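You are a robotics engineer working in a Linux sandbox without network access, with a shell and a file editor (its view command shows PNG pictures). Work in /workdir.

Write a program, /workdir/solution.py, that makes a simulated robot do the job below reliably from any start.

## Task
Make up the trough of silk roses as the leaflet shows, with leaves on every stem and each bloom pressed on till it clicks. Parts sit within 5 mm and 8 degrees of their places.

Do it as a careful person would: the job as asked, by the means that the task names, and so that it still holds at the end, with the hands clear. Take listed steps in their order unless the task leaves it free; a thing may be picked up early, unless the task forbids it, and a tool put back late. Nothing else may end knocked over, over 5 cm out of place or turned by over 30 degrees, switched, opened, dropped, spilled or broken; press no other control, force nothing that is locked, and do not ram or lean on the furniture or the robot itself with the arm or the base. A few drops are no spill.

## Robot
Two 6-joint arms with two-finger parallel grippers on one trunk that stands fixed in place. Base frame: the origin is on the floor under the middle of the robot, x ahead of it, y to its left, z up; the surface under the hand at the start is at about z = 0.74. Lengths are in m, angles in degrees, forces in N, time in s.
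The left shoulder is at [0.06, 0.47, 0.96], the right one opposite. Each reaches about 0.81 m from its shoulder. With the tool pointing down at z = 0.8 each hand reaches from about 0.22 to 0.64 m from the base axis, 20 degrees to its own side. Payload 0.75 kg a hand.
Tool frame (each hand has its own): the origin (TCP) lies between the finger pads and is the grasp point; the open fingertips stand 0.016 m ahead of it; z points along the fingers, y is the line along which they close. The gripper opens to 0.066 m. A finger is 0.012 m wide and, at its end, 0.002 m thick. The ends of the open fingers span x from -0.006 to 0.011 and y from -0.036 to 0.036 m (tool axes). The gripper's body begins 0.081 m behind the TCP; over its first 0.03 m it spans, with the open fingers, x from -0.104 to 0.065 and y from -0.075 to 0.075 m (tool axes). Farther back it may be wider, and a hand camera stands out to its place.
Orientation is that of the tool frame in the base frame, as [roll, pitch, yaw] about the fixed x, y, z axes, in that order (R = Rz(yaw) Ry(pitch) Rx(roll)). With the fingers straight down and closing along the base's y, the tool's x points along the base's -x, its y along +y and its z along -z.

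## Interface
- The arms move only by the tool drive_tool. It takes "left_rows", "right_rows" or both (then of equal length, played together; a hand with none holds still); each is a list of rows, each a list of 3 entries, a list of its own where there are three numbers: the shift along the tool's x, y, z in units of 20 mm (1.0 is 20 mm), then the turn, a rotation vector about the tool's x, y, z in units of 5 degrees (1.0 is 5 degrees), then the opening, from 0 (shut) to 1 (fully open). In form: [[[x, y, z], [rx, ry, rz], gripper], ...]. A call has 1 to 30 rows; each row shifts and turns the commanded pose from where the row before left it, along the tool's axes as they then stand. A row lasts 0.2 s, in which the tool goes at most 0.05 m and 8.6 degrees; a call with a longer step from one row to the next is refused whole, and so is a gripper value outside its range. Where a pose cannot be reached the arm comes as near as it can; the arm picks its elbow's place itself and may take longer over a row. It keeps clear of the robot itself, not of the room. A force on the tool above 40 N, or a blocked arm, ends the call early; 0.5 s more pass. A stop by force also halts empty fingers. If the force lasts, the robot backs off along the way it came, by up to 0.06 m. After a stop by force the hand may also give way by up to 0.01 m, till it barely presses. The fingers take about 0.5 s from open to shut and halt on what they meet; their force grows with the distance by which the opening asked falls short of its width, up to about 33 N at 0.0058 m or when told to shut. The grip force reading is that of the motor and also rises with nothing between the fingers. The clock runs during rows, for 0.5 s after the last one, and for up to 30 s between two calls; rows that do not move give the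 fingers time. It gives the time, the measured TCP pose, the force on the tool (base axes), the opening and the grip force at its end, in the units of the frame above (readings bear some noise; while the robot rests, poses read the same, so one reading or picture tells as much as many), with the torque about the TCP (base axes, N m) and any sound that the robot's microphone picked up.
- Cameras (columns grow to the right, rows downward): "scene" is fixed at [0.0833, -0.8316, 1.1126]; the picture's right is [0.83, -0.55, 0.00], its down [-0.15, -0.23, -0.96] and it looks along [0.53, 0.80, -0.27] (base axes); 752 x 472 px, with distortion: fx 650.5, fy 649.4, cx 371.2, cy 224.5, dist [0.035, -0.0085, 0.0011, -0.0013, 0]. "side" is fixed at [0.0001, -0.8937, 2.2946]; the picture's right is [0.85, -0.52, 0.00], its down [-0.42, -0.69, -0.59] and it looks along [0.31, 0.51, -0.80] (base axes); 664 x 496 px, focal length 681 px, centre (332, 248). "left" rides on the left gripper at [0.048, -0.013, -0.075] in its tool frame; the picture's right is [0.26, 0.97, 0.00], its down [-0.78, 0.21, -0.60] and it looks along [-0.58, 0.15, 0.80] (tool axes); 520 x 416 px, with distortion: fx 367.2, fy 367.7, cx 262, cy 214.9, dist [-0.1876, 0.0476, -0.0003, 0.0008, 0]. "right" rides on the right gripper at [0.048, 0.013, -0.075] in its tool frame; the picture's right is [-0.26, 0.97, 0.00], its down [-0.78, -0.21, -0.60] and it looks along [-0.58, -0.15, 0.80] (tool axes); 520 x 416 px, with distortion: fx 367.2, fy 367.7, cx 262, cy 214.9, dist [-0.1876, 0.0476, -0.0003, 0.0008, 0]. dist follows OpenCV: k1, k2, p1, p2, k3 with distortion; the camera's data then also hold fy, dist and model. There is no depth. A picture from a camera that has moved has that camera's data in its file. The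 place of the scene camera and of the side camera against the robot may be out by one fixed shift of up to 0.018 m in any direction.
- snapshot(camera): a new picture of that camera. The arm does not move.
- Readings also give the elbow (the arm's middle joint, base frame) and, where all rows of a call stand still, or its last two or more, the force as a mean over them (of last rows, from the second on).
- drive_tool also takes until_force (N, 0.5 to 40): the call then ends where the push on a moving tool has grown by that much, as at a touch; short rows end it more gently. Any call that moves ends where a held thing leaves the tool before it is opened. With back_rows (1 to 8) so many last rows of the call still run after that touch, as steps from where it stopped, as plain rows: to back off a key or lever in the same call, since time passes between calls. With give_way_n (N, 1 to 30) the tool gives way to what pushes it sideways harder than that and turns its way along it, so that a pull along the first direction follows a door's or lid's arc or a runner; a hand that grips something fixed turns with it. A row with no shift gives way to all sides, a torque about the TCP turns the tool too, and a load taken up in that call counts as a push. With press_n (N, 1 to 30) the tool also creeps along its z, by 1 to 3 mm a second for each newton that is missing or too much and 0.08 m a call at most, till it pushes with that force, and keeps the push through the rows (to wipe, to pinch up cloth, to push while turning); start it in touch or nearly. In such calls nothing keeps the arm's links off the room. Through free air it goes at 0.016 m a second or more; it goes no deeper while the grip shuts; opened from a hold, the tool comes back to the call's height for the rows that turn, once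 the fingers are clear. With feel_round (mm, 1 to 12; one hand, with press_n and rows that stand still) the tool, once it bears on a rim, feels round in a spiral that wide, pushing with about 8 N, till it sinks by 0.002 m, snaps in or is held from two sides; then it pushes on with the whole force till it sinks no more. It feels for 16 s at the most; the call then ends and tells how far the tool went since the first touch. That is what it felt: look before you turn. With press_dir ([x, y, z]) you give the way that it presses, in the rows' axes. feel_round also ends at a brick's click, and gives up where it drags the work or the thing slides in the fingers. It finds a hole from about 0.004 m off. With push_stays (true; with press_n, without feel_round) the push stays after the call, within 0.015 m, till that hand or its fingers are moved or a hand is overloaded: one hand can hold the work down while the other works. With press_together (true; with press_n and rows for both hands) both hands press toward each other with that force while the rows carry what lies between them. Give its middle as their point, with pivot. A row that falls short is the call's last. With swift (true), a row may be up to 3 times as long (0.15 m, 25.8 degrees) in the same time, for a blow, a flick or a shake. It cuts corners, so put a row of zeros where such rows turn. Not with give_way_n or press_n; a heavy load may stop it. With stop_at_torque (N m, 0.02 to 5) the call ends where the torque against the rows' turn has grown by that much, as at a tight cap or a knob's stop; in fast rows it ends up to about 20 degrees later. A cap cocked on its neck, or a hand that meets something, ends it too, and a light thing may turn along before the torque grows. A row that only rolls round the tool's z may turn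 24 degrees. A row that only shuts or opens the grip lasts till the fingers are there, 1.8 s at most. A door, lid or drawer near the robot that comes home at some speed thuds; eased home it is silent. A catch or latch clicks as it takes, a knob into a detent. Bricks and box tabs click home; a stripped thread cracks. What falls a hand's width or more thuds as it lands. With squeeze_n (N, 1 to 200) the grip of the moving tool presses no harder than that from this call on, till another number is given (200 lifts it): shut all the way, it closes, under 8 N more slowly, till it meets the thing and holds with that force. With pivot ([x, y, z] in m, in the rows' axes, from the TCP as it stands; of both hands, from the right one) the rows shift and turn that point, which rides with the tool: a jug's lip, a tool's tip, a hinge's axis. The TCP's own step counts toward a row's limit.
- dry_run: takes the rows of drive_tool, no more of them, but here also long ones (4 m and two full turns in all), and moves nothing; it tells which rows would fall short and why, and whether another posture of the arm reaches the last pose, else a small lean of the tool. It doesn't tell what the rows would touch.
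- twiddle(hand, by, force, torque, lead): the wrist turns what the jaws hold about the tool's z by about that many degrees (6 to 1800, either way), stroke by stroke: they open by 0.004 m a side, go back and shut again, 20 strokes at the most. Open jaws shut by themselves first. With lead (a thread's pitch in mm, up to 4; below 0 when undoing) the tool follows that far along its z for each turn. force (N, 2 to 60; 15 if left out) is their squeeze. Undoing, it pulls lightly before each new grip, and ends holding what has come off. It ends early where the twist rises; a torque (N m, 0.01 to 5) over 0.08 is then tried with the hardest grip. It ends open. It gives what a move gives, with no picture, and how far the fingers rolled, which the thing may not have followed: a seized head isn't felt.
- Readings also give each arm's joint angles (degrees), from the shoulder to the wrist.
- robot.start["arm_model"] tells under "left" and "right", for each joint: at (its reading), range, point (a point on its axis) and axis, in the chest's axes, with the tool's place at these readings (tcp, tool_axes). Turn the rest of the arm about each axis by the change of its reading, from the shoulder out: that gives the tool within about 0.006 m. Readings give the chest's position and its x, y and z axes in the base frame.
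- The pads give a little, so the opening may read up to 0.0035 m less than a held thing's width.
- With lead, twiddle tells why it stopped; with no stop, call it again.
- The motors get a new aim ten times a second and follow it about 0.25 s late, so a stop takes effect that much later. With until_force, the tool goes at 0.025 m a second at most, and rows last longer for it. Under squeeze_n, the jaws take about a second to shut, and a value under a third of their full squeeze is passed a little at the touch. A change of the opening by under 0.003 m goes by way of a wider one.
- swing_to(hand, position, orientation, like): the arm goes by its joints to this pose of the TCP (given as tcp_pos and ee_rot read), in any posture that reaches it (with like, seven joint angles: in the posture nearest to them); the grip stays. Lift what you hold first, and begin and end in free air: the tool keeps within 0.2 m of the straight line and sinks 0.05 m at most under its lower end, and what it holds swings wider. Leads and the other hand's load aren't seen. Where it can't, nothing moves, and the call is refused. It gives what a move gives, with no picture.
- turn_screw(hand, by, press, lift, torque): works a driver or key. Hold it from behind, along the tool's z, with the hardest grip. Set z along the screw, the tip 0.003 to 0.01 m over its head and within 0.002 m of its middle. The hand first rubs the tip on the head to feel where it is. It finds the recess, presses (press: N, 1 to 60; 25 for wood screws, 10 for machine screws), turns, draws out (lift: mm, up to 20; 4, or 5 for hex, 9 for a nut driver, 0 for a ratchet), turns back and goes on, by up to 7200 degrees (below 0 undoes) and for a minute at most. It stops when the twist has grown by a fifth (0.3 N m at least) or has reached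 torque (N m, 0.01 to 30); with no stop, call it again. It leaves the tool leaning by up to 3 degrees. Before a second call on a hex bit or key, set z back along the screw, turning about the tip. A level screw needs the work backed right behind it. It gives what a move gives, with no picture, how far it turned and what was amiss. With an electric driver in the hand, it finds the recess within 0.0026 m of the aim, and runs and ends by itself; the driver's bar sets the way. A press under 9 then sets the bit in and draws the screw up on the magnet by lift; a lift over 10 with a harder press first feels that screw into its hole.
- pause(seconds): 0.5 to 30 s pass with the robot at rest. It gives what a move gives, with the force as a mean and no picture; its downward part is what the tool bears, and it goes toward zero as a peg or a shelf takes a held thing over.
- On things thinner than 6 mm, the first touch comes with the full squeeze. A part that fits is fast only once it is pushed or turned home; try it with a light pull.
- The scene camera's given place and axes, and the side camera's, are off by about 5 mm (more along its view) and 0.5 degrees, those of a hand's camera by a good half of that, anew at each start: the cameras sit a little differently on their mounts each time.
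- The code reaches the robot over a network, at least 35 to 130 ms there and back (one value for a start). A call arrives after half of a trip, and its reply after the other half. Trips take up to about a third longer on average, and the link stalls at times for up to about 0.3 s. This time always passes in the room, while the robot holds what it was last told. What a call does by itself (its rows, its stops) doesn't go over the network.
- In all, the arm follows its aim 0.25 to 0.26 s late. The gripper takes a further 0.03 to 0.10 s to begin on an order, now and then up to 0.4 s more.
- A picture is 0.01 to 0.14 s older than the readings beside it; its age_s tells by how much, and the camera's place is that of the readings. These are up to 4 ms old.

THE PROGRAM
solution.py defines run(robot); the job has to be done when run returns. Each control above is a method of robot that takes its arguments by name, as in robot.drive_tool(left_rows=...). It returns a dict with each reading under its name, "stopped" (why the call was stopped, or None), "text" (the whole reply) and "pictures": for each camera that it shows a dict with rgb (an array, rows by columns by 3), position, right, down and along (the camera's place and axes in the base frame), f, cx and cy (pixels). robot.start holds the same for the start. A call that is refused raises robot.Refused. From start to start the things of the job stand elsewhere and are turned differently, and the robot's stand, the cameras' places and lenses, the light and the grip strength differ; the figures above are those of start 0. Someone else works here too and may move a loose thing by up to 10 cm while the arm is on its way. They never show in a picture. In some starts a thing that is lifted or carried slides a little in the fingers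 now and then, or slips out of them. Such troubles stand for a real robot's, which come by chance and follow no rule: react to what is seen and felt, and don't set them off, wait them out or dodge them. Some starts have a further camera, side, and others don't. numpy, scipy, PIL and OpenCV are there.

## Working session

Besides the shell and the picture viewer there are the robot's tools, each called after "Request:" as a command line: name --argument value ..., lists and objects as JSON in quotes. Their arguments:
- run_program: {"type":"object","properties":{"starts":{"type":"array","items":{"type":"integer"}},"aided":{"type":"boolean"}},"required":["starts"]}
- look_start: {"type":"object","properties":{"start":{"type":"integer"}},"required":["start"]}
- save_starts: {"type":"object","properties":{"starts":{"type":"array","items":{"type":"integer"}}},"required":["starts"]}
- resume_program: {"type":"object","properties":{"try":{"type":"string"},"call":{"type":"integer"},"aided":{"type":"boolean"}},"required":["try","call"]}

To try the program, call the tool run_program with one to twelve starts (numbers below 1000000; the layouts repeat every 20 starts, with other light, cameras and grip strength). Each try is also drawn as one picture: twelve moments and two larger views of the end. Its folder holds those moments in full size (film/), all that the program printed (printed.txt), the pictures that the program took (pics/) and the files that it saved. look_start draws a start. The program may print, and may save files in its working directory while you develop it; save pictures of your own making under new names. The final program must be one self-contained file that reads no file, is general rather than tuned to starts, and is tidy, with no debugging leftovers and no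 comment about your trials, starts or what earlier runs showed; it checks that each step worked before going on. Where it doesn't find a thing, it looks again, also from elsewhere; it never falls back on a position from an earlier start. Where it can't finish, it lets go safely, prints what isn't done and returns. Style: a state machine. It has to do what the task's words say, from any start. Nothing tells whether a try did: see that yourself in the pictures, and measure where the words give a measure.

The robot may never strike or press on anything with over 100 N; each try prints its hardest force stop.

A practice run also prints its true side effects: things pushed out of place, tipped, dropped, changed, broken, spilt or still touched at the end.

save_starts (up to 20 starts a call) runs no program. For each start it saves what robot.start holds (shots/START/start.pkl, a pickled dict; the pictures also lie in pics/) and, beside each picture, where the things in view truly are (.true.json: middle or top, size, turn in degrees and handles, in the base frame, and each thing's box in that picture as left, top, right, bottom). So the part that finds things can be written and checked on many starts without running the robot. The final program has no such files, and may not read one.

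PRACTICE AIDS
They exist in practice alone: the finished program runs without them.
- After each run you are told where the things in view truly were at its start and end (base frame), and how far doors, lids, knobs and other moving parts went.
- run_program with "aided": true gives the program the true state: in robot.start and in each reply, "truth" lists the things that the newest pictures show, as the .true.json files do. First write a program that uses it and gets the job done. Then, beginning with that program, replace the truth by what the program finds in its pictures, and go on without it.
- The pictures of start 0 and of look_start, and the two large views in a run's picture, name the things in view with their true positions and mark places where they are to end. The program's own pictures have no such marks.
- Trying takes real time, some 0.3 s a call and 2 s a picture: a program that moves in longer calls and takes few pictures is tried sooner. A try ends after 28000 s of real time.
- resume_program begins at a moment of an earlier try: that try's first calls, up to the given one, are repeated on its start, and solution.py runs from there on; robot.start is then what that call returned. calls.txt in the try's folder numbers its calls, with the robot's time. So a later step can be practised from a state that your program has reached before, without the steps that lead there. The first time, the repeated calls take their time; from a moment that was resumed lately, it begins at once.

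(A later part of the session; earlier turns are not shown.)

```bash
cd /workdir && cat src/a_geom.py src/b_arm.py
```

```text
from collections import namedtuple
from functools import cached_property

import cv2
import numpy as np
from scipy.ndimage import map_coordinates, maximum_filter
from scipy.spatial.distance import cdist
from scipy.spatial.transform import Rotation

DEG = np.pi / 180
UP = np.array([0.0, 0.0, 1.0])
HANDS = ("left", "right")
OTHER = {"left": "right", "right": "left"}
SIDE = {"left": 1, "right": -1}

# Sizes of the kit's things, in m.
TROUGH_MOUTH, TROUGH_HEIGHT, TROUGH_FLOOR = (0.352, 0.042), 0.058, 0.02
HOLDER_HEIGHT, HOLE_PITCH, HOLE_DEPTH = 0.0553, 0.06, 0.04
STEM_LENGTH = {"short": 0.139, "medium": 0.169, "long": 0.199}
STEM_RADIUS, PIN_LENGTH, COLLAR_BELOW_TOP = 0.003, 0.01, 0.043
HUB_RADIUS, WHORL_HEIGHT, BLOOM_HEIGHT = 0.006, 0.018, 0.041
RACK_FLOOR, PEG_HEIGHT = 0.004, 0.012


# ---------------------------------------------------------------- geometry

def unit(v):
    v = np.asarray(v, float)
    return v / np.linalg.norm(v, axis=-1, keepdims=True)


def cross(a, b):
    return a[..., [1, 2, 0]] * b[..., [2, 0, 1]] - a[..., [2, 0, 1]] * b[..., [1, 2, 0]]


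def rot(vector):
    return cv2.Rodrigues(np.asarray(vector, float))[0]


def rotvec(R):
    return Rotation.from_matrix(R).as_rotvec()


def orthonormal(M):
    u, _, vt = np.linalg.svd(M)
    return u @ vt


def heading(degrees):
    return np.array([np.cos(degrees * DEG), np.sin(degrees * DEG), 0.0])


def bearing(v):
    return np.arctan2(v[1], v[0]) / DEG


def tool_axes(azimuth, dip, roll=0.0):
    """Fingers pointing along an azimuth, dipped below the level; the camera is on the lower side."""
    z = heading(azimuth) * np.cos(dip * DEG) - UP * np.sin(dip * DEG)
    y = heading(azimuth + 90)
    return np.column_stack([cross(y, z), y, z]) @ rot(UP * roll * DEG)


def frame(axis, forward):
    """Axes with z along an axis and x as near to a forward direction as it can be."""
    side = unit(cross(axis, forward))
    return np.column_stack([cross(side, axis), side, axis])


def angle_between(a, b):
    return np.arccos(np.clip(unit(a) @ unit(b), -1, 1)) / DEG


def placed(balls, p, R):
    """Balls (x, y, z, radius) given in a frame of their own, in the outer frame."""
    return np.c_[p + balls[:, :3] @ R.T, balls[:, 3]]


def chain_of_balls(start, end, radius, step):
    count = int(np.linalg.norm(end - start) / step) + 2
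    return np.c_[np.linspace(start, end, count), np.full(count, radius)]


def gap(balls, others):
    return (cdist(balls[:, :3], others[:, :3]) - balls[:, 3:] - others[:, 3]).min()


def grid(x, y, z):
    return np.stack(np.broadcast_arrays(x[:, None], y[None, :], z), -1)


# ---------------------------------------------------------------- arms

JOINTS = [0, 1, 3, 4, 5, 6]
# Errors of an arm, found anew by the survey: joint zeros, camera shift and turn on its mount,
# shift and tilt of the arm's foot.
ZERO, CAM_SHIFT, CAM_TURN, FOOT_SHIFT, FOOT_TILT = slice(0, 6), slice(6, 9), slice(9, 12), slice(12, 15), slice(15, 17)
ERROR_SPREAD = np.r_[np.array([1, 0.6, 0.6, 2.5, 1.5, 2]) * DEG, [0.003] * 3, [0.35 * DEG] * 3,
                     [0.005] * 3, [0.1 * DEG] * 2]
LINK_MASS = np.array([0, 0.8, 0.7, 0.4, 0.3, 0.6])
# How far a joint's command must lead it: constant, per N m of weight, friction, friction per N m.
LEAD = DEG * np.array([[0, 0, 0.13, 0], [0, -0.125, 0.55, 0.075], [0, -0.11, 0.2, 0.04],
                       [0, -1.2, 0.13, 0], [0, -0.1, 0.25, 0], [0, 0, 0.24, 0]])
LEAD_SPREAD = DEG * np.array([[0.03, 0, 0.05, 0], [0.1, 0.02, 0.15, 0.02], [0.1, 0.02, 0.1, 0.02],
                              [0.1, 0.3, 0.05, 0], [0.1, 0.2, 0.1, 0], [0.05, 0, 0.05, 0]])
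LEAD_NOISE = DEG * np.array([0.06, 0.08, 0.15, 0.5, 0.22, 0.5])
JOINT_SLACK = DEG * np.array([0.015, 0.03, 0.04, 0.3, 0.08, 0.3])
OPEN = 0.066


def hand_balls(side):
    """Balls (x, y, z, radius) that fill a shut hand, and which way each moves as the fingers open."""
    finger = [[x, 0.012, -0.06, 0.015] for x in (-0.01, 0.01)]
    for z in (0.0125, 0.006, -0.002, -0.011, -0.021, -0.033, -0.046):
        back = 0.0153 - z
        radius = min(0.002 + 0.2 * back, 0.013)
        finger += [[x, radius, z, radius] for x in np.linspace(-0.001 - 0.38 * back + radius, 0.008 + 0.35 * back - radius, 3)]
    body = [[x, y, -0.085, 0.016] for x in (-0.011, 0.011) for y in np.linspace(-0.062, 0.062, 7)]
    body += [[0.054, -0.013 * side, -0.08, 0.014], [0.035, -0.013 * side, -0.083, 0.01], [-0.052, 0, -0.122, 0.018],
             [-0.085, 0.008, -0.118, 0.026], [-0.085, -0.008, -0.118, 0.026],
             [0, 0, -0.122, 0.036], [0, 0, -0.162, 0.044]]
    balls = np.vstack([finger, np.array(finger) * [1, -1, 1, 1], body])
    return balls, np.outer(np.repeat([0.5, -0.5, 0], [len(finger), len(finger), len(body)]), [0, 1, 0, 0])


class Arm:
    """One arm: its kinematics, its calibration and the friction of its joints."""

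    def __init__(self, start, hand):
        model, chest = start["arm_model"][hand], np.array(start["chest position"])
        self.hand = hand
        self.at = np.array(model["at"])[JOINTS] * DEG
        self.limits = np.array(model["range"])[JOINTS] * DEG
        self.points = np.array(model["point"])[JOINTS] + chest
        self.axes = unit(np.array(model["axis"])[JOINTS])
        self.tcp = np.array(model["tcp"]) + chest
        self.tool = orthonormal(np.array(model["tool_axes"]).T)
        self.shoulder = self.points[1]
        self.error = np.zeros(len(ERROR_SPREAD))
        self.lead_terms = LEAD.copy()
        self.lead_cov = np.array([np.diag(s ** 2) for s in LEAD_SPREAD])
        self.grip = 1.0
        self.hull, self.spread = hand_balls(SIDE[hand])
        self.read(start)
        self.aim(self.q)
        p, R = self.chain(self.q)[:2]
        camera = start["pictures"][hand]
        self.mount = (R.T @ (camera["position"] - p),
                      R.T @ orthonormal(np.column_stack([camera[k] for k in ("right", "down", "along")])))

    def chain(self, q):
        """Tool place and axes by the maker's model, with each joint's point and axis."""
        R, t, points, axes = np.eye(3), np.zeros(3), [], []
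        for point, axis, angle in zip(self.points, self.axes, q - self.at):
            points.append(R @ point + t)
            axes.append(R @ axis)
            turn = rot(axis * angle)
            t, R = t + R @ (point - turn @ point), R @ turn
        return R @ self.tcp + t, R @ self.tool, np.array(points), np.array(axes)

    def weight(self, q):
        """Torque of the arm's own weight about each joint."""
        p, R, points, axes = self.chain(q)
        centres = np.vstack([points[1], (points[1:5] + points[2:6]) / 2, p - 0.11 * R[:, 2]])
        moments = np.triu(np.tile(LINK_MASS, (6, 1)))
        levers = moments @ centres - moments.sum(1)[:, None] * points
        return (cross(levers, -9.8 * UP) * axes).sum(1)

    def true_chain(self, q):
        e = self.error
        p, R, points, axes = self.chain(q + e[ZERO])
        tilt = rot(np.r_[e[FOOT_TILT], 0])
        origin = self.shoulder + e[FOOT_SHIFT] - tilt @ self.shoulder
        return tilt @ p + origin, tilt @ R, points @ tilt.T + origin, axes @ tilt.T

    def pose(self, q=None):
        """Where the tool truly is."""
        return self.true_chain(self.q if q is None else q)[:2]

    def true_mount(self):
        return self.mount[0] + self.error[CAM_SHIFT], rot(self.error[CAM_TURN]) @ self.mount[1]

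    def camera(self, q):
        p, R = self.pose(q)
        place, axes = self.true_mount()
        return p + R @ place, R @ axes

    def solve(self, p, R, q=None, true=True):
        """Joint readings that put the tool at a pose, and how far short they fall."""
        q = np.array(self.q if q is None else q)
        for _ in range(60):
            now, axes_now, points, axes = self.true_chain(q) if true else self.chain(q)
            miss = np.r_[p - now, 0.2 * rotvec(R @ axes_now.T)]
            if np.linalg.norm(miss) < 2e-5:
                break
            J = np.vstack([cross(axes, now - points).T, 0.2 * axes.T])
            step = np.linalg.solve(J.T @ J + 1e-5 * np.eye(6), J.T @ miss)
            q = np.clip(q + step * min(1, 0.3 / np.abs(step).max()), *self.limits.T)
        return q, np.linalg.norm(miss)

    def postures(self, p, R):
        """The postures that reach a pose, with the wrist bent down and up."""
        upper, fore, hand = self.points[2] - self.shoulder, self.points[4] - self.points[2], self.tcp - self.points[4]
        a, b = np.linalg.norm([upper, fore], axis=1)
        reach = p - np.linalg.norm(hand) * R[:, 2] - self.shoulder - self.error[FOOT_SHIFT]
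        span = np.linalg.norm(reach)
        if not 0.24 < span < a + b - 0.012:
            return []
        rise = np.arcsin(reach[2] / span) + np.arccos((a * a + span * span - b * b) / (2 * a * span))
        bend = np.arccos((span * span - a * a - b * b) / (2 * a * b))
        q = np.zeros(6)
        q[:3] = self.at[:3] + [np.arctan2(cross(fore, reach)[2], fore[:2] @ reach[:2]) * self.axes[0, 2],
                               np.arctan2(upper[2], upper @ heading(bearing(fore))) - rise,
                               bend - angle_between(upper, fore) * DEG]
        _, straight, _, axes = self.chain(q)
        M = straight.T @ R
        found = []
        for way in (1, -1):
            wrist = np.array([np.arctan2(way * M[1, 2], way * M[0, 2]), way * np.arccos(np.clip(M[2, 2], -1, 1)),
                              np.arctan2(way * M[2, 1], -way * M[2, 0])])
            q[3:] = wrist * np.sign((axes[3:] * straight.T[[2, 1, 2]]).sum(1))
            found.append(q - self.error[ZERO])
        return [q for q in found if (np.abs(q - self.limits.mean(1)) < np.diff(self.limits)[:, 0] / 2 - 10 * DEG).all()]

    def balls(self, q, width, load=()):
        """Balls that fill the hand, the forearm and a load given in the tool's frame."""
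        p, R, points, _ = self.true_chain(q)
        hand = np.vstack([self.hull + width * self.spread, np.reshape(load, (-1, 4))])
        return np.vstack([placed(hand, p, R), chain_of_balls(points[4], points[2], 0.038, 0.04)])

    def azimuth(self, point):
        return bearing(point - self.shoulder)

    def read(self, reply):
        """Joint angles from all readings together, which is finer than the angles' own readings."""
        h = self.hand
        told = np.array(reply[h + "_joint angles"])[JOINTS] * DEG
        R = Rotation.from_euler("xyz", reply[h + "_ee_rot"], degrees=True).as_matrix()
        p, axes_now, points, axes = self.chain(told)
        J = np.vstack([cross(axes, p - points).T / 1e-4, axes.T / 6e-4, np.eye(6) / 1e-3])
        miss = np.r_[(reply[h + "_tcp_pos"] - p) / 1e-4, rotvec(R @ axes_now.T) / 6e-4, np.zeros(6)]
        self.q = told + np.linalg.lstsq(J, miss, rcond=None)[0]
        self.width = reply[h + "_gripper_width"]
        self.force = np.array(reply[h + "_wrist_force"])

    def aim(self, command):
        self.command = command
        self.commanded = self.chain(command)[:2]

    def lead_basis(self, q, sense):
        weight = self.weight(q)
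        return np.c_[np.ones(6), weight, sense, sense * np.abs(weight)]

    def lead(self, q, sense):
        return (self.lead_basis(q, sense) * self.lead_terms).sum(1)

    def learn(self, before, command, sense):
        """Update the friction terms of the joints that a free move has just driven."""
        basis, moved = self.lead_basis(self.q, sense), self.q - before
        for j in np.flatnonzero(sense):
            P = self.lead_cov[j]
            P[0, 0] += (0.015 * DEG) ** 2 + (min(np.abs(moved).max(), 0.5) * 0.1 * DEG) ** 2
            surprise = command[j] - self.q[j] - basis[j] @ self.lead_terms[j]
            if abs(surprise) < 0.6 * DEG + 2 * LEAD_NOISE[j] and (
                    moved[j] * sense[j] > 0.05 * DEG or surprise * sense[j] > 0):
                gain = P @ basis[j] / (basis[j] @ P @ basis[j] + LEAD_NOISE[j] ** 2)
                self.lead_terms[j] += gain * surprise
                P -= np.outer(gain, basis[j] @ P)

    def commands(self, postures):
        """Joint commands that lead each joint by its friction along a list of postures."""
        held, sense, out = self.q, np.zeros(6), []
        for q in postures:
            moves = np.abs(q - held) > JOINT_SLACK
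            sense = np.where(moves, np.sign(q - held), sense)
            held = np.where(moves | ((q - held) * sense > 0), q, held)
            out.append(held + self.lead(held, sense))
        return out, sense

    def rows(self, commands):
        out = []
        for command in commands:
            p0, R0 = self.commanded
            self.aim(command)
            p, R = self.commanded
            out.append([(R0.T @ (p - p0) / 0.02).tolist(), (rotvec(R0.T @ R) / DEG / 5).tolist(), self.grip])
        return out
```

```bash
cd /workdir && cat src/c_view.py src/d_cal.py
```

```text
# ---------------------------------------------------------------- pictures

class View:
    """A picture of a hand's camera, placed in the room by its arm's calibration."""

    def __init__(self, arm, picture):
        self.arm, self.width = arm, arm.width
        self.rgb = picture["rgb"].astype(np.float32)
        self.K = np.array([[picture["f"], 0, picture["cx"]],
                           [0, picture.get("fy", picture["f"]), picture["cy"]], [0, 0, 1.0]])
        self.dist = np.array(picture.get("dist", np.zeros(5)), float)
        R = orthonormal(np.column_stack([picture[k] for k in ("right", "down", "along")])) @ arm.mount[1].T
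        self.q = arm.solve(picture["position"] - R @ arm.mount[0], R, true=False)[0]
        self.place()

    @cached_property
    def clear(self):
        """1 where the picture shows anything but the black hands."""
        high = self.rgb.max(2)
        black = np.float32((high < 95) & (high - self.rgb.min(2) < 0.3 * high + 4))
        return 1 - cv2.dilate(cv2.morphologyEx(black, cv2.MORPH_OPEN, np.ones((5, 5))), np.ones((7, 7)))

    @cached_property
    def green(self):
        return greenness(cv2.GaussianBlur(self.rgb, (0, 0), 0.7))

    def place(self):
        self.p, self.R = self.arm.camera(self.q)

    def pixels(self, x):
        """Pixels of points given in the camera's axes."""
        z = np.maximum(x[..., 2], 1e-4)
        a, b = x[..., 0] / z, x[..., 1] / z
        r2 = a * a + b * b
        k1, k2, p1, p2, _ = self.dist
        gain = 1 + k1 * r2 + k2 * r2 * r2
        u = np.stack([a * gain + 2 * p1 * a * b + p2 * (r2 + 2 * a * a),
                      b * gain + p1 * (r2 + 2 * b * b) + 2 * p2 * a * b], -1)
        return np.where((r2 < 2)[..., None], u * self.K[[0, 1], [0, 1]] + self.K[:2, 2], -99)

    def project(self, points):
        return self.pixels((points - self.p) @ self.R)

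    def sample(self, points, image=None):
        """What the picture shows at a 2-D array of points; 0 outside the picture."""
        u = self.project(points).astype(np.float32)
        return cv2.remap(self.rgb if image is None else image, u[..., 0], u[..., 1], cv2.INTER_LINEAR)


def greenness(rgb):
    """0 for grey, wood, petals and the black hands; 1 for stems and leaves."""
    r, g, b = np.moveaxis(rgb, -1, 0)
    return np.clip(((2 * g - r - b) / (r + g + b + 25) - 0.085) / 0.09, 0, 1)


def at_pixels(image, u):
    return map_coordinates(image, [u[..., 1], u[..., 0]], order=1, mode="nearest")


def peak(score):
    """The highest place of a 2-D score, between its cells; None at the border."""
    i, j = np.unravel_index(score.argmax(), score.shape)
    if not (0 < i < score.shape[0] - 1 and 0 < j < score.shape[1] - 1):
        return None
    lines = score[i - 1:i + 2, j], score[i, j - 1:j + 2]
    return np.array([i, j]) + [0.5 * (a - c) / min(a - 2 * b + c, -1e-9) for a, b, c in lines]


# Outer radius, brightness around it, and the mix of colours in which a ring shows best.
RING_LOOK = {"eyelet": (0.0066, 0.3, [0, 0, 1]), "hub": (0.0062, 0.45, [0, 0.4, 0.6])}


def ring_template(kind, step):
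    outer, around, _ = RING_LOOK[kind]
    k = np.arange(-int(0.009 / step), int(0.009 / step) + 1) * step
    r = np.hypot(k[:, None], k)
    beyond = lambda radius: np.clip((r - radius) / 0.0014 + 0.5, 0, 1)
    return (beyond(0.0034) + beyond(outer) * (around - 1)).astype(np.float32)


def find_rings(view, kind, z, near=None, radius=0.03):
    """Middles of the holder's eyelets or of the whorls' hubs, taken to lie level at height z."""
    height = view.p[2] - z
    reach = min(height / np.tan(22 * DEG), np.sqrt(max(0.55 ** 2 - height ** 2, 0)))
    middle, half = (view.p, reach) if near is None else (near, radius + 0.01)
    if half < 0.015 or height < 0.02:
        return []
    x, y = (np.arange(c - half, c + half, 0.001) for c in middle[:2])
    grey = view.rgb @ np.float32(RING_LOOK[kind][2])
    template = ring_template(kind, 0.001)
    score = cv2.matchTemplate(view.sample(grid(x, y, z), grey), template, cv2.TM_CCOEFF_NORMED)
    circles = np.array([heading(a) for a in range(0, 360, 15)]) * np.array([0.0012, 0.005, 0.0095])[:, None, None]
    fine, found = np.arange(-28, 29) * 0.0004, []
    for i, j in np.argwhere((score > 0.5) & (score == maximum_filter(score, 9))) + len(template) // 2:
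        c = np.array([x[i], y[j], z])
        hole, ring, around = view.sample(c + circles) + 6
        green = around[:, 1] > 1.08 * np.maximum(around[:, 0], around[:, 2])
        white = np.median(ring[:, 0]) > 1.75 * np.median(around[:, 0])
        if (np.hypot(*(c - view.p)[:2]) > reach or green.mean() < 0.85 or white != (kind == "eyelet")
                or np.percentile(ring[:, 1], 10) < 1.15 * hole[:, 1].mean()):
            continue
        close = cv2.matchTemplate(view.sample(c + grid(fine, fine, 0), grey), ring_template(kind, 0.0004),
                                  cv2.TM_CCOEFF_NORMED)
        best = peak(close)
        if best is not None and close.max() > 0.7:
            found.append(c + np.r_[(best - (len(close) - 1) / 2) * 0.0004, 0])
    return found


# ---------------------------------------------------------------- calibration

# Three straight outline edges of a finger, as (tool x, outward from the pad, tool z) at both ends.
FINGER_EDGES = 0.001 * np.array([[[8.5, 3.63, 12.76], [15.52, 17.86, -21.03]],
                                 [[7.4, 0.13, 15.48], [-0.04, -0.02, 15.18]],
                                 [[-3.0, 0.38, 11.58], [-21.16, 5.43, -39.47]]])
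RING_HEIGHT = {"eyelet": HOLDER_HEIGHT, "hub": WHORL_HEIGHT}


def finger_points(width):
    along = np.linspace(0, 1, 14)[:, None]
    edge = FINGER_EDGES[:, :1] + along * (FINGER_EDGES[:, 1:] - FINGER_EDGES[:, :1]) + [0, width / 2, 0]
    return np.stack([edge, edge * [1, -1, 1]])


def fit_mount(arm, views):
    """Find the camera's seat on the hand from the open fingers' outline; gives its information matrix."""
    view = views[0]
    image = cv2.GaussianBlur(np.max([v.rgb.mean(2) for v in views], 0), (0, 0), 0.7)
    points, free = finger_points(view.width), np.r_[CAM_SHIFT, CAM_TURN]

    def project(x, e):
        return view.pixels((x - arm.mount[0] - e[:3]) @ rot(e[3:]) @ arm.mount[1])

    e = np.zeros(6)
    for span in (30, 15, 8, 4, 3):
        u = project(points, e)
        normal = unit(np.gradient(u, axis=2))[..., ::-1] * [1, -1]
        inside = project(points.mean((1, 2), keepdims=True) * [1, 1, 0], e)
        normal *= np.sign(((u - inside) * normal).sum(-1))[:, :, :1, None]
        steps = np.arange(-span, span + 0.01, 0.25)
        line = u[..., None, :] + normal[..., None, :] * steps[:, None]
        dark, light = (at_pixels(image, line + s * normal[..., None, :]) for s in (-1, 1))
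        rise = (light - dark) * (dark < 130)
        share = np.maximum(rise - 0.6 * rise.max(-1, keepdims=True), 0) + 1e-9
        offset = (share * steps).sum(-1) / share.sum(-1)
        seen = (rise.max(-1) > 25) & (u > 4).all(-1) & (u < np.array(image.shape[::-1]) - 5).all(-1)
        J = np.stack([((project(points, e + 1e-6 * d) - u) * normal).sum(-1)[seen] for d in np.eye(6)], -1) / 1e-6
        step = np.zeros(6)
        for _ in range(8):
            trust = 1 / (1 + ((offset[seen] - J @ step) / (span / 5)) ** 2)
            information = (J.T * trust) @ J
            prior = np.diag(ERROR_SPREAD[free] ** -2)
            step = np.linalg.solve(information + prior, (J.T * trust) @ offset[seen] - prior @ e)
        e += step
    arm.error[free] = e
    return e, information + prior


class Landmarks:
    """Rings seen from many postures; adjusts their places and the arms' errors together."""

    def __init__(self, arms, board):
        self.arms, self.board = arms, board
        self.kinds, self.places, self.sightings, self.mounts = [], [], [], {}

    def note(self, view, index, point):
        self.sightings.append((view, index, unit((point - view.p) @ view.R)))

    def match(self, view, found, gate, known):
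        """Tie a view's rings to known landmarks by their common shift; the others become new ones."""
        def pairs(shift):
            return [(i, k) for i, (kind, point) in enumerate(found) for k in known
                    if self.kinds[k] == kind and np.hypot(*(self.places[k] - point - shift)[:2]) < min(gate, 0.012)]

        shifts = [self.places[k] - point for _, point in found for k in known]
        shifts = [s for s in shifts if np.hypot(*s[:2]) < gate] + [np.zeros(3)]
        shift = max(shifts, key=lambda s: len(pairs(s)) - np.hypot(*s[:2]) / 0.03)
        tied = dict(pairs(shift))
        for i, (kind, point) in enumerate(found):
            if i not in tied and all(np.hypot(*(self.places[k] - point - shift)[:2]) > 0.025 for k in known):
                tied[i] = len(self.places)
                self.kinds.append(kind)
                self.places.append(point + shift)
            if i in tied:
                self.note(view, tied[i], point)
        return set(tied.values())

    def equations(self):
        """Misses in pixels of all sightings, and their slopes by each unknown."""
        n = len(ERROR_SPREAD)
        J = np.zeros((len(self.sightings), 3, 2 * n + 1 + 3 * len(self.places)))
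        miss, slopes = np.zeros((len(self.sightings), 3)), {}
        for row, (view, k, ray) in enumerate(self.sightings):
            arm = view.arm
            if view not in slopes:
                view.place()
                _, R, points, axes = arm.true_chain(view.q)
                turn = np.vstack([axes, np.zeros((3, 3)), R.T, np.zeros((3, 3)), np.eye(3)[:2]])
                about = np.vstack([points, [view.p] * 9, points[[1, 1]]])
                shift = cross(turn, view.p - about)
                shift[CAM_SHIFT], shift[FOOT_SHIFT] = R.T, np.eye(3)
                slopes[view] = shift, turn
            shift, turn = slopes[view]
            sight = self.places[k] - view.p
            across = (np.eye(3) - np.outer(ray, ray)) @ view.R.T * view.K[0, 0] / np.linalg.norm(sight)
            miss[row] = across @ sight
            first = n * HANDS.index(arm.hand)
            J[row, :, first:first + n] = -across @ (shift + cross(turn, sight)).T
            J[row, :, 2 * n + 1 + 3 * k:2 * n + 4 + 3 * k] = across
        return miss, J

    def adjust(self, rounds, scale):
        """Gauss-Newton steps; gives the misses before the last one."""
        n = len(ERROR_SPREAD)
        for _ in range(rounds):
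            miss, J = self.equations()
            size = np.linalg.norm(miss, axis=1)
            trust = 1 / np.sqrt(1 + (size / scale) ** 2) / 0.3
            A, b = (J * trust[:, None, None]).reshape(-1, J.shape[2]), (miss * trust[:, None]).ravel()
            H, g = A.T @ A, A.T @ b
            for i, hand in enumerate(HANDS):
                prior, mean, own = np.diag(ERROR_SPREAD ** -2), np.zeros(n), slice(i * n, i * n + n)
                mean[6:12], prior[6:12, 6:12] = self.mounts[hand]
                H[own, own] += prior
                g[own] += prior @ (self.arms[hand].error - mean)
            H[2 * n:, 2 * n:] += np.eye(len(H) - 2 * n) / 0.1 ** 2
            for k, (kind, place) in enumerate(zip(self.kinds, self.places)):
                level = np.zeros(len(H))
                level[[2 * n, 2 * n + 3 + 3 * k]] = np.array([-1, 1]) / 0.0003
                H += np.outer(level, level)
                g += level * (place[2] - self.board - RING_HEIGHT[kind]) / 0.0003
            step = -np.linalg.solve(H, g)
            for i, hand in enumerate(HANDS):
                self.arms[hand].error += step[i * n:i * n + n]
            self.board += step[2 * n]
            self.places = list(np.reshape(self.places, (-1, 3)) + step[2 * n + 1:].reshape(-1, 3))
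        self.information = H
        return size

    def rings_in(self, view):
        view.place()
        return [(kind, c) for kind, height in RING_HEIGHT.items()
                for c in find_rings(view, kind, self.board + height)]

    def calibrate(self, views):
        """Each arm alone first, then both on the same landmarks. Gives the misses in pixels."""
        for arm in self.arms.values():
            arm.error[:] = 0
            self.mounts[arm.hand] = fit_mount(arm, [v for v in views if v.arm is arm])
        own = {hand: set() for hand in HANDS}
        for view in views:
            own[view.arm.hand] |= self.match(view, self.rings_in(view), 0.04, own[view.arm.hand])
            if self.sightings:
                self.adjust(3, 10)
        left, right = ([k for k in own[hand] if self.kinds[k] == "eyelet"] for hand in HANDS)
        gaps = {(a, b): self.places[a] - self.places[b] for a in left for b in right}
        twins = max(([pair for pair, gap in gaps.items() if np.linalg.norm(gap - shift) < 0.012]
                     for shift in gaps.values() if np.linalg.norm(shift) < 0.05), key=len, default=[])
        if len(twins) < 3:
            return np.array([np.inf])
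        same = {b: a for a, b in twins}
        self.sightings = [(view, same.get(k, k), ray) for view, k, ray in self.sightings]
        self.adjust(3, 100)
        self.adjust(4, 2)
        self.kinds, self.places, self.sightings = [], [], []
        for view in views:
            self.match(view, self.rings_in(view), 0.005, range(len(self.places)))
        return self.adjust(5, 0.7)
```

```bash
cd /workdir && cat src/e_find.py
```

```text
# ---------------------------------------------------------------- parts

def ring_of_balls(radius, z, size):
    return np.array([[*(radius * heading(a) + z * UP), size] for a in range(0, 360, 40)])


def upright_frame(axis):
    """A part's own axes; for a lying part, x points down."""
    return frame(axis, heading(0) if abs(axis[2]) > 0.9 else -UP)


class Part:
    """A stem, whorl or bloom, by the middle of its lower end and its axis; in the tool's frame while held."""

    def __init__(self, kind, sort, base, axis=UP):
        self.kind, self.sort, self.base, self.axis = kind, sort, base, axis
        self.arm = self.grip = self.slot = None
        if kind == "stem":
            self.length = STEM_LENGTH[sort]
            self.shape = chain_of_balls(0.003 * UP, (self.length - 0.003) * UP, 0.004, 0.006)
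            self.rod = (STEM_RADIUS, 0.004, self.length - PIN_LENGTH)
        elif kind == "whorl":
            self.length = WHORL_HEIGHT
            self.shape = np.vstack([ring_of_balls(0.02, 0.003, 0.006), [0, 0, 0.01, 0.008]])
            self.rod = (HUB_RADIUS, 0.009, 0.0175)
        else:
            self.length = BLOOM_HEIGHT
            self.shape = np.vstack([ring_of_balls(0.016, 0.029, 0.01), [0, 0, 0.029, 0.012], [0, 0, 0.008, 0.008]])
            self.rod = (HUB_RADIUS, 0.001, 0.012)

    def __str__(self):
        return f"{self.sort} {self.kind}"

    def line(self):
        if self.arm is None:
            return self.base, self.axis
        p, R = self.arm.pose()
        return p + R @ self.base, R @ self.axis

    def put(self, base, axis):
        p, R = (np.zeros(3), np.eye(3)) if self.arm is None else self.arm.pose()
        self.base, self.axis = R.T @ (base - p), R.T @ unit(axis)

    def change_hands(self, arm, grip=None):
        line = self.line()
        self.arm, self.grip = arm, grip
        self.put(*line)

    def balls(self):
        return placed(self.shape, self.base, upright_frame(self.axis))


# ---------------------------------------------------------------- measuring a part that is about where expected

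STEP = 0.0004    # m a cell, across a rod


def rod_evidence(patch, radius):
    """How much each cell looks like the middle of a green rod: an edge on both sides, green between."""
    patch = cv2.GaussianBlur(patch, (0, 0), 0.8)
    edge = np.abs(np.gradient(np.sqrt(patch + 4), axis=1)).max(-1)
    edge = edge / (edge + 0.25)
    cells, rows = np.arange(patch.shape[1], dtype=np.float32), np.arange(len(patch), dtype=np.float32)
    left, right = (cv2.remap(edge, *np.meshgrid(cells + np.float32(s * radius / STEP), rows), cv2.INTER_LINEAR)
                   for s in (-1, 1))
    return np.sqrt(left * right) * cv2.blur(greenness(patch), (int(1.4 * radius / STEP) | 1, 1))


def find_rod(view, low, high, radius, reach, lean):
    """The line of a rod near a guess as this view sees it: its ends, the way across, and the score."""
    length = np.linalg.norm(high - low)
    slants = int(lean * length / 2 / STEP) + 1
    margin = int(radius / STEP) + slants + 3
    side, n = unit(cross(high - low, view.p - low)), int(reach / STEP) + margin
    line = np.linspace(low, high, int(length / 0.001) + 2)
    evidence = rod_evidence(view.sample(line[:, None] + np.outer(np.arange(-n, n + 1) * STEP, side)), radius)
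    rows, cells = evidence.shape
    score = np.array([cv2.warpAffine(evidence, np.float32([[1, 2 * k / (rows - 1), -k], [0, 1, 0]]), (cells, rows),
                                     flags=cv2.INTER_LINEAR | cv2.WARP_INVERSE_MAP).mean(0)
                      for k in range(-slants, slants + 1)])[:, margin:-margin]
    best = peak(np.pad(score, ((1, 1), (0, 0)), constant_values=0))
    if best is None:
        return low, high, side, 0.0
    slant, offset = (best - [slants + 1, n - margin]) * STEP
    return low + (offset - slant) * side, high + (offset + slant) * side, side, score.max()


def find_end(view, end, outward, radius, reach):
    """Where a green rod ends, near a guess on its line; None where that can't be seen."""
    sight = unit(end - view.p)
    side = unit(cross(outward, sight))
    along = np.arange(-reach - 0.004, reach + 0.004, STEP)
    flanks = np.array([-1, 1]) * max(radius - 0.0017, 0.0003)
    points = end + along[:, None, None] * outward + np.outer(flanks, side)
    green, clear = view.sample(points, view.green).min(1), view.sample(points, view.clear).mean(1)
    step = np.convolve(green, np.repeat([-0.1, 0.1], 10), "valid")
    k = step.argmax() + 10
    if step.max() < 0.6 or clear[k + 6:k + 12].sum() < 3:
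        return None
    face = np.sqrt(radius ** 2 - flanks[0] ** 2) / np.tan(np.arccos(abs(sight @ outward)))
    return end + (along[k] - STEP / 2 - face) * outward


def sight_part(view, part, reach, lean, end=None, hidden=0.0):
    """What a view tells of a part's line: (height on it, point seen, direction measured, its error)."""
    base, axis = part.line()
    radius, first, last = part.rod
    first = max(first, hidden)
    low, high, side, score = find_rod(view, base + first * axis, base + last * axis, radius, reach, lean)
    if score < 0.2:
        return []
    error = 0.0002 + 0.001 * np.linalg.norm(view.p - base) * (1 if part.kind == "stem" else 2)
    found = [(first, low, side, error), (last, high, side, error)]
    if end is not None:
        height, outward = (part.length, axis) if end == "top" else (0, -axis)
        guess = base + height * axis
        guess = guess + side * ((low + (high - low) * (height - first) / (last - first) - guess) @ side)
        point = find_end(view, guess, outward, 0.002 if (part.kind, end) == ("stem", "top") else radius, 1.5 * reach)
        if point is not None:
            found.append((height, point, unit(cross(side, point - view.p)), 2 * error))
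    return found


def adjust_part(part, sightings, pivot, shift, tilt):
    """Move a part's line to agree with sightings; it may shift (at a height) and tilt by about the given amounts."""
    base, axis = part.line()
    R = np.eye(3) if part.arm is None else part.arm.pose()[1]
    A = np.array([np.r_[way @ R, (height - pivot) * way @ R] / error for height, _, way, error in sightings])
    b = np.array([(point - base - height * axis) @ way / error for height, point, way, error in sightings])
    prior = np.diag(np.r_[shift, tilt] ** -2.0)
    prior[3:, 3:] += 1e8 * np.outer(axis @ R, axis @ R)
    change = np.zeros(6)
    for scale in (100, 6, 3, 3):
        trust = 1 / (1 + ((b - A @ change) / scale) ** 2)
        change = np.linalg.solve((A.T * trust) @ A + prior, (A.T * trust) @ b)
    turned = unit(axis + R @ change[3:])
    part.put(base + R @ change[:3] + pivot * (axis - turned), turned)


def adjust_row(views, holes, spread):
    """The holder's six holes, from the eyelets seen near a guess that is good to about `spread`."""
    A, b = [], []
    for view in views:
        for ring in find_rings(view, "eyelet", holes[:, 2].mean(), holes.mean(0), 0.175):
            k = np.linalg.norm(holes - ring, axis=1).argmin()
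            if np.linalg.norm(holes[k] - ring) < 0.022:
                error = 0.0002 + 0.0015 * np.linalg.norm(ring - view.p)
                for way in frame(unit(ring - view.p), UP).T[:2]:
                    A.append(np.r_[(1 - k / 5) * way, k / 5 * way] / error)
                    b.append((ring - holes[k]) @ way / error)
    if not A:
        return holes, 0
    A, b, along = np.array(A), np.array(b), unit(holes[5] - holes[0])
    prior = np.diag(np.tile(spread, 2) ** -2.0) + 1e8 * np.outer(np.r_[along, -along], np.r_[along, -along])
    change = np.zeros(6)
    for scale in (100, 5, 2, 2):
        trust = 1 / (1 + ((b - A @ change) / scale) ** 2)
        change = np.linalg.solve((A.T * trust) @ A + prior, (A.T * trust) @ b)
    holes = holes + np.linspace(change[:3], change[3:], 6)
    return row_of_holes(holes.mean(0), holes[0] - holes[5]), len(b) // 2


def row_of_holes(middle, along):
    """Six holes, the leftmost first."""
    return middle + np.outer(np.arange(2.5, -3, -1) * HOLE_PITCH, unit(along) * np.sign(along[1]))


# ---------------------------------------------------------------- finding things anywhere on the table

def blend(views, points, image="rgb", elevations=(-90, 90)):
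    """The mean of what the views show at some points, and how many of them see each point."""
    total, count = 0, 0
    low, high = np.sin(np.array(elevations) * DEG)
    for view in views:
        distance = np.linalg.norm(points - view.p, axis=-1)
        steep = (view.p[2] - points[..., 2]) / distance
        u = view.project(points).astype(np.float32)
        shown, clear = (cv2.remap(getattr(view, name), u[..., 0], u[..., 1], cv2.INTER_LINEAR)
                        for name in (image, "clear"))
        seen = np.float32((clear > 0.99) & (steep >= low) & (steep <= high) & (distance < 0.6))
        total, count = total + (shown.T * seen.T).T, count + seen
    return (total.T / np.maximum(count, 1).T).T, count


def summits(score, floor, apart):
    cells = np.argwhere((score > floor) & (score == maximum_filter(score, apart)))
    found = []
    for cell in sorted(cells, key=lambda c: -score[tuple(c)]):
        if all(np.abs(cell - other).max() > apart / 2 for other in found):
            found.append(cell)
    return [tuple(cell) for cell in found]


def table_grid(z, step):
    return grid(np.arange(0.28, 0.8, step), np.arange(-0.6, 0.6, step), z)


def clusters(points, radius):
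    groups = []
    for point in points:
        near = [g for g in groups if np.linalg.norm(np.mean(g, 0) - point) < radius]
        near[0].append(point) if near else groups.append([point])
    return [(np.median(g, 0), len(g)) for g in sorted(groups, key=len, reverse=True)]


def find_trough(views, board):
    """The holes as they will lie once the holder is in the trough: a light rim around a dark hollow."""
    def template(angle, step, size):
        cells = grid(*(np.arange(-n, n + 1) * step for n in size), 0) @ rot(UP * angle * DEG)
        beyond = np.abs(cells[..., :2]) - np.array(TROUGH_MOUTH) / 2
        weight = np.where(beyond.argmax(-1) == 0, 4, 1)
        rim, hollow = (weight * np.clip((0.004 - np.abs(beyond.max(-1) - at)) / step + 0.5, 0, 1) for at in (0.004, -0.004))
        return np.float32(rim / rim.sum() - hollow / hollow.sum())

    def brightness(points):
        image, count = blend(views, points, elevations=(20, 90))
        return np.float32(np.log(np.where(count > 1, image[..., 0], 130) + 20)), greenness(image)

    points = table_grid(board + TROUGH_HEIGHT, 0.003)
    grey, green = brightness(points)
    plain = 1 - cv2.dilate(np.float32(cv2.blur(green, (7, 7)) > 0.8), np.ones((5, 5)))
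    scores = {a: cv2.filter2D(grey, -1, template(a, 0.003, (63, 63))) * plain for a in np.arange(0, 180, 1.5)}
    angle = max(scores, key=lambda a: scores[a].max())
    middle = points[np.unravel_index(scores[angle].argmax(), grey.shape)]
    for _ in range(2):
        R = rot(UP * angle * DEG)
        grey = brightness(middle + grid(np.arange(-200, 201) * 0.001, np.arange(-40, 41) * 0.001, 0) @ R.T)[0]
        turns = np.arange(-1.5, 1.6, 0.25)
        score = np.array([cv2.matchTemplate(grey, template(a, 0.001, (192, 34)), cv2.TM_CCORR) for a in turns])
        k, i, _ = np.unravel_index(score.argmax(), score.shape)
        shift, turn = peak(score[k]), peak(score[:, i])
        if shift is None or turn is None or score.max() < 0.15:
            return None
        middle = middle + R @ np.r_[(shift - [8, 6]) * 0.001, 0]
        angle += turns[0] + 0.25 * turn[0]
    return row_of_holes(middle + (TROUGH_FLOOR + HOLDER_HEIGHT - TROUGH_HEIGHT) * UP, heading(angle))


def find_holder(views, z):
    """The holder's holes, taken to lie at height z."""
    rings = [c for c, _ in clusters([c for view in views for c in find_rings(view, "eyelet", z)], 0.008)]
    rows = [row_of_holes((a + b) / 2, a - b) for a in rings for b in rings
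            if abs(np.linalg.norm(a - b) - 5 * HOLE_PITCH) < 0.01]
    rows = [row for row in rows if (cdist(row, rings).min(1) < 0.006).sum() >= 4]
    return adjust_row(views, rows[0], [0.005, 0.005, 0.001])[0] if rows else None


def find_whorls(views, board):
    """Whorls that lie right side up."""
    hubs = clusters([c for view in views for c in find_rings(view, "hub", board + WHORL_HEIGHT)], 0.008)
    return [Part("whorl", "leaf", hub - WHORL_HEIGHT * UP) for hub, count in hubs if count > 1]


def stand_up(part, views, hidden=0.0):
    """Refine where an upright part stands; gives how many views saw it."""
    seen = [sight_part(view, part, 0.005, 0.03, hidden=hidden) for view in views
            if np.linalg.norm(view.p - part.base) < 0.45]
    if any(seen):
        adjust_part(part, sum(seen, []), part.rod[2], [0.004, 0.004, 1e-5], [1e-4] * 3)
    return sum(map(bool, seen))


def find_stems(views, board):
    """Stems that stand in their racks: columns that are green from every side."""
    points = table_grid(board + 0.08, 0.002)
    green, count = blend(views, points, "green")
    found = []
    for cell in summits(cv2.blur(green * (count > 2), (2, 2)), 0.55, 9):
        stem = Part("stem", "short", points[cell] + (RACK_FLOOR - 0.08) * UP)
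        if stand_up(stem, views, 0.045) > 2:
            heights = np.arange(0.05, 0.23, 0.001)
            green, count = blend(views, stem.base + heights[None, :, None] * UP, "green")
            length = heights[np.cumsum((green[0] - 0.6) * count[0]).argmax()]
            found += [Part("stem", sort, stem.base) for sort in STEM_LENGTH if abs(STEM_LENGTH[sort] - length) < 0.012
                      and green[0, heights < length].mean() > 0.75]
    return found


def petal_colour(rgb):
    ratio = (rgb[1] + 5) / (rgb[0] + 5)
    return "red" if ratio < 0.33 else "pink" if ratio < 0.74 else "cream"


def find_blooms(views, board):
    """Blooms that stand on their pegs: a small green calyx, and over it a disc of a hue of its own."""
    points = table_grid(board + PEG_HEIGHT + 0.005, 0.002)
    green, count = blend(views, points, "green", (8, 42))
    green *= count > 2
    around = np.array([heading(a) for a in range(0, 360, 15)]) * np.array([0.006, 0.012, 0.019, 0.03])[:, None, None]
    found = []
    for cell in summits(cv2.blur(green, (3, 3)) - 2 * cv2.blur(green, (21, 21)), 0.25, 15):
        bloom = Part("bloom", None, points[cell] - 0.005 * UP)
        rgb = blend(views, bloom.base + 0.029 * UP + around, elevations=(15, 90))[0]
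        hue = np.diff(np.log(rgb + 10))
        contrast = np.linalg.norm(hue[:3].mean(0) - hue[3], axis=-1)
        if np.median(contrast) > 0.035 and greenness(rgb[:3]).mean() < 0.15 and stand_up(bloom, views) > 1:
            bloom.sort = petal_colour(rgb[:2].mean((0, 1)))
            found.append(bloom)
    return found
```

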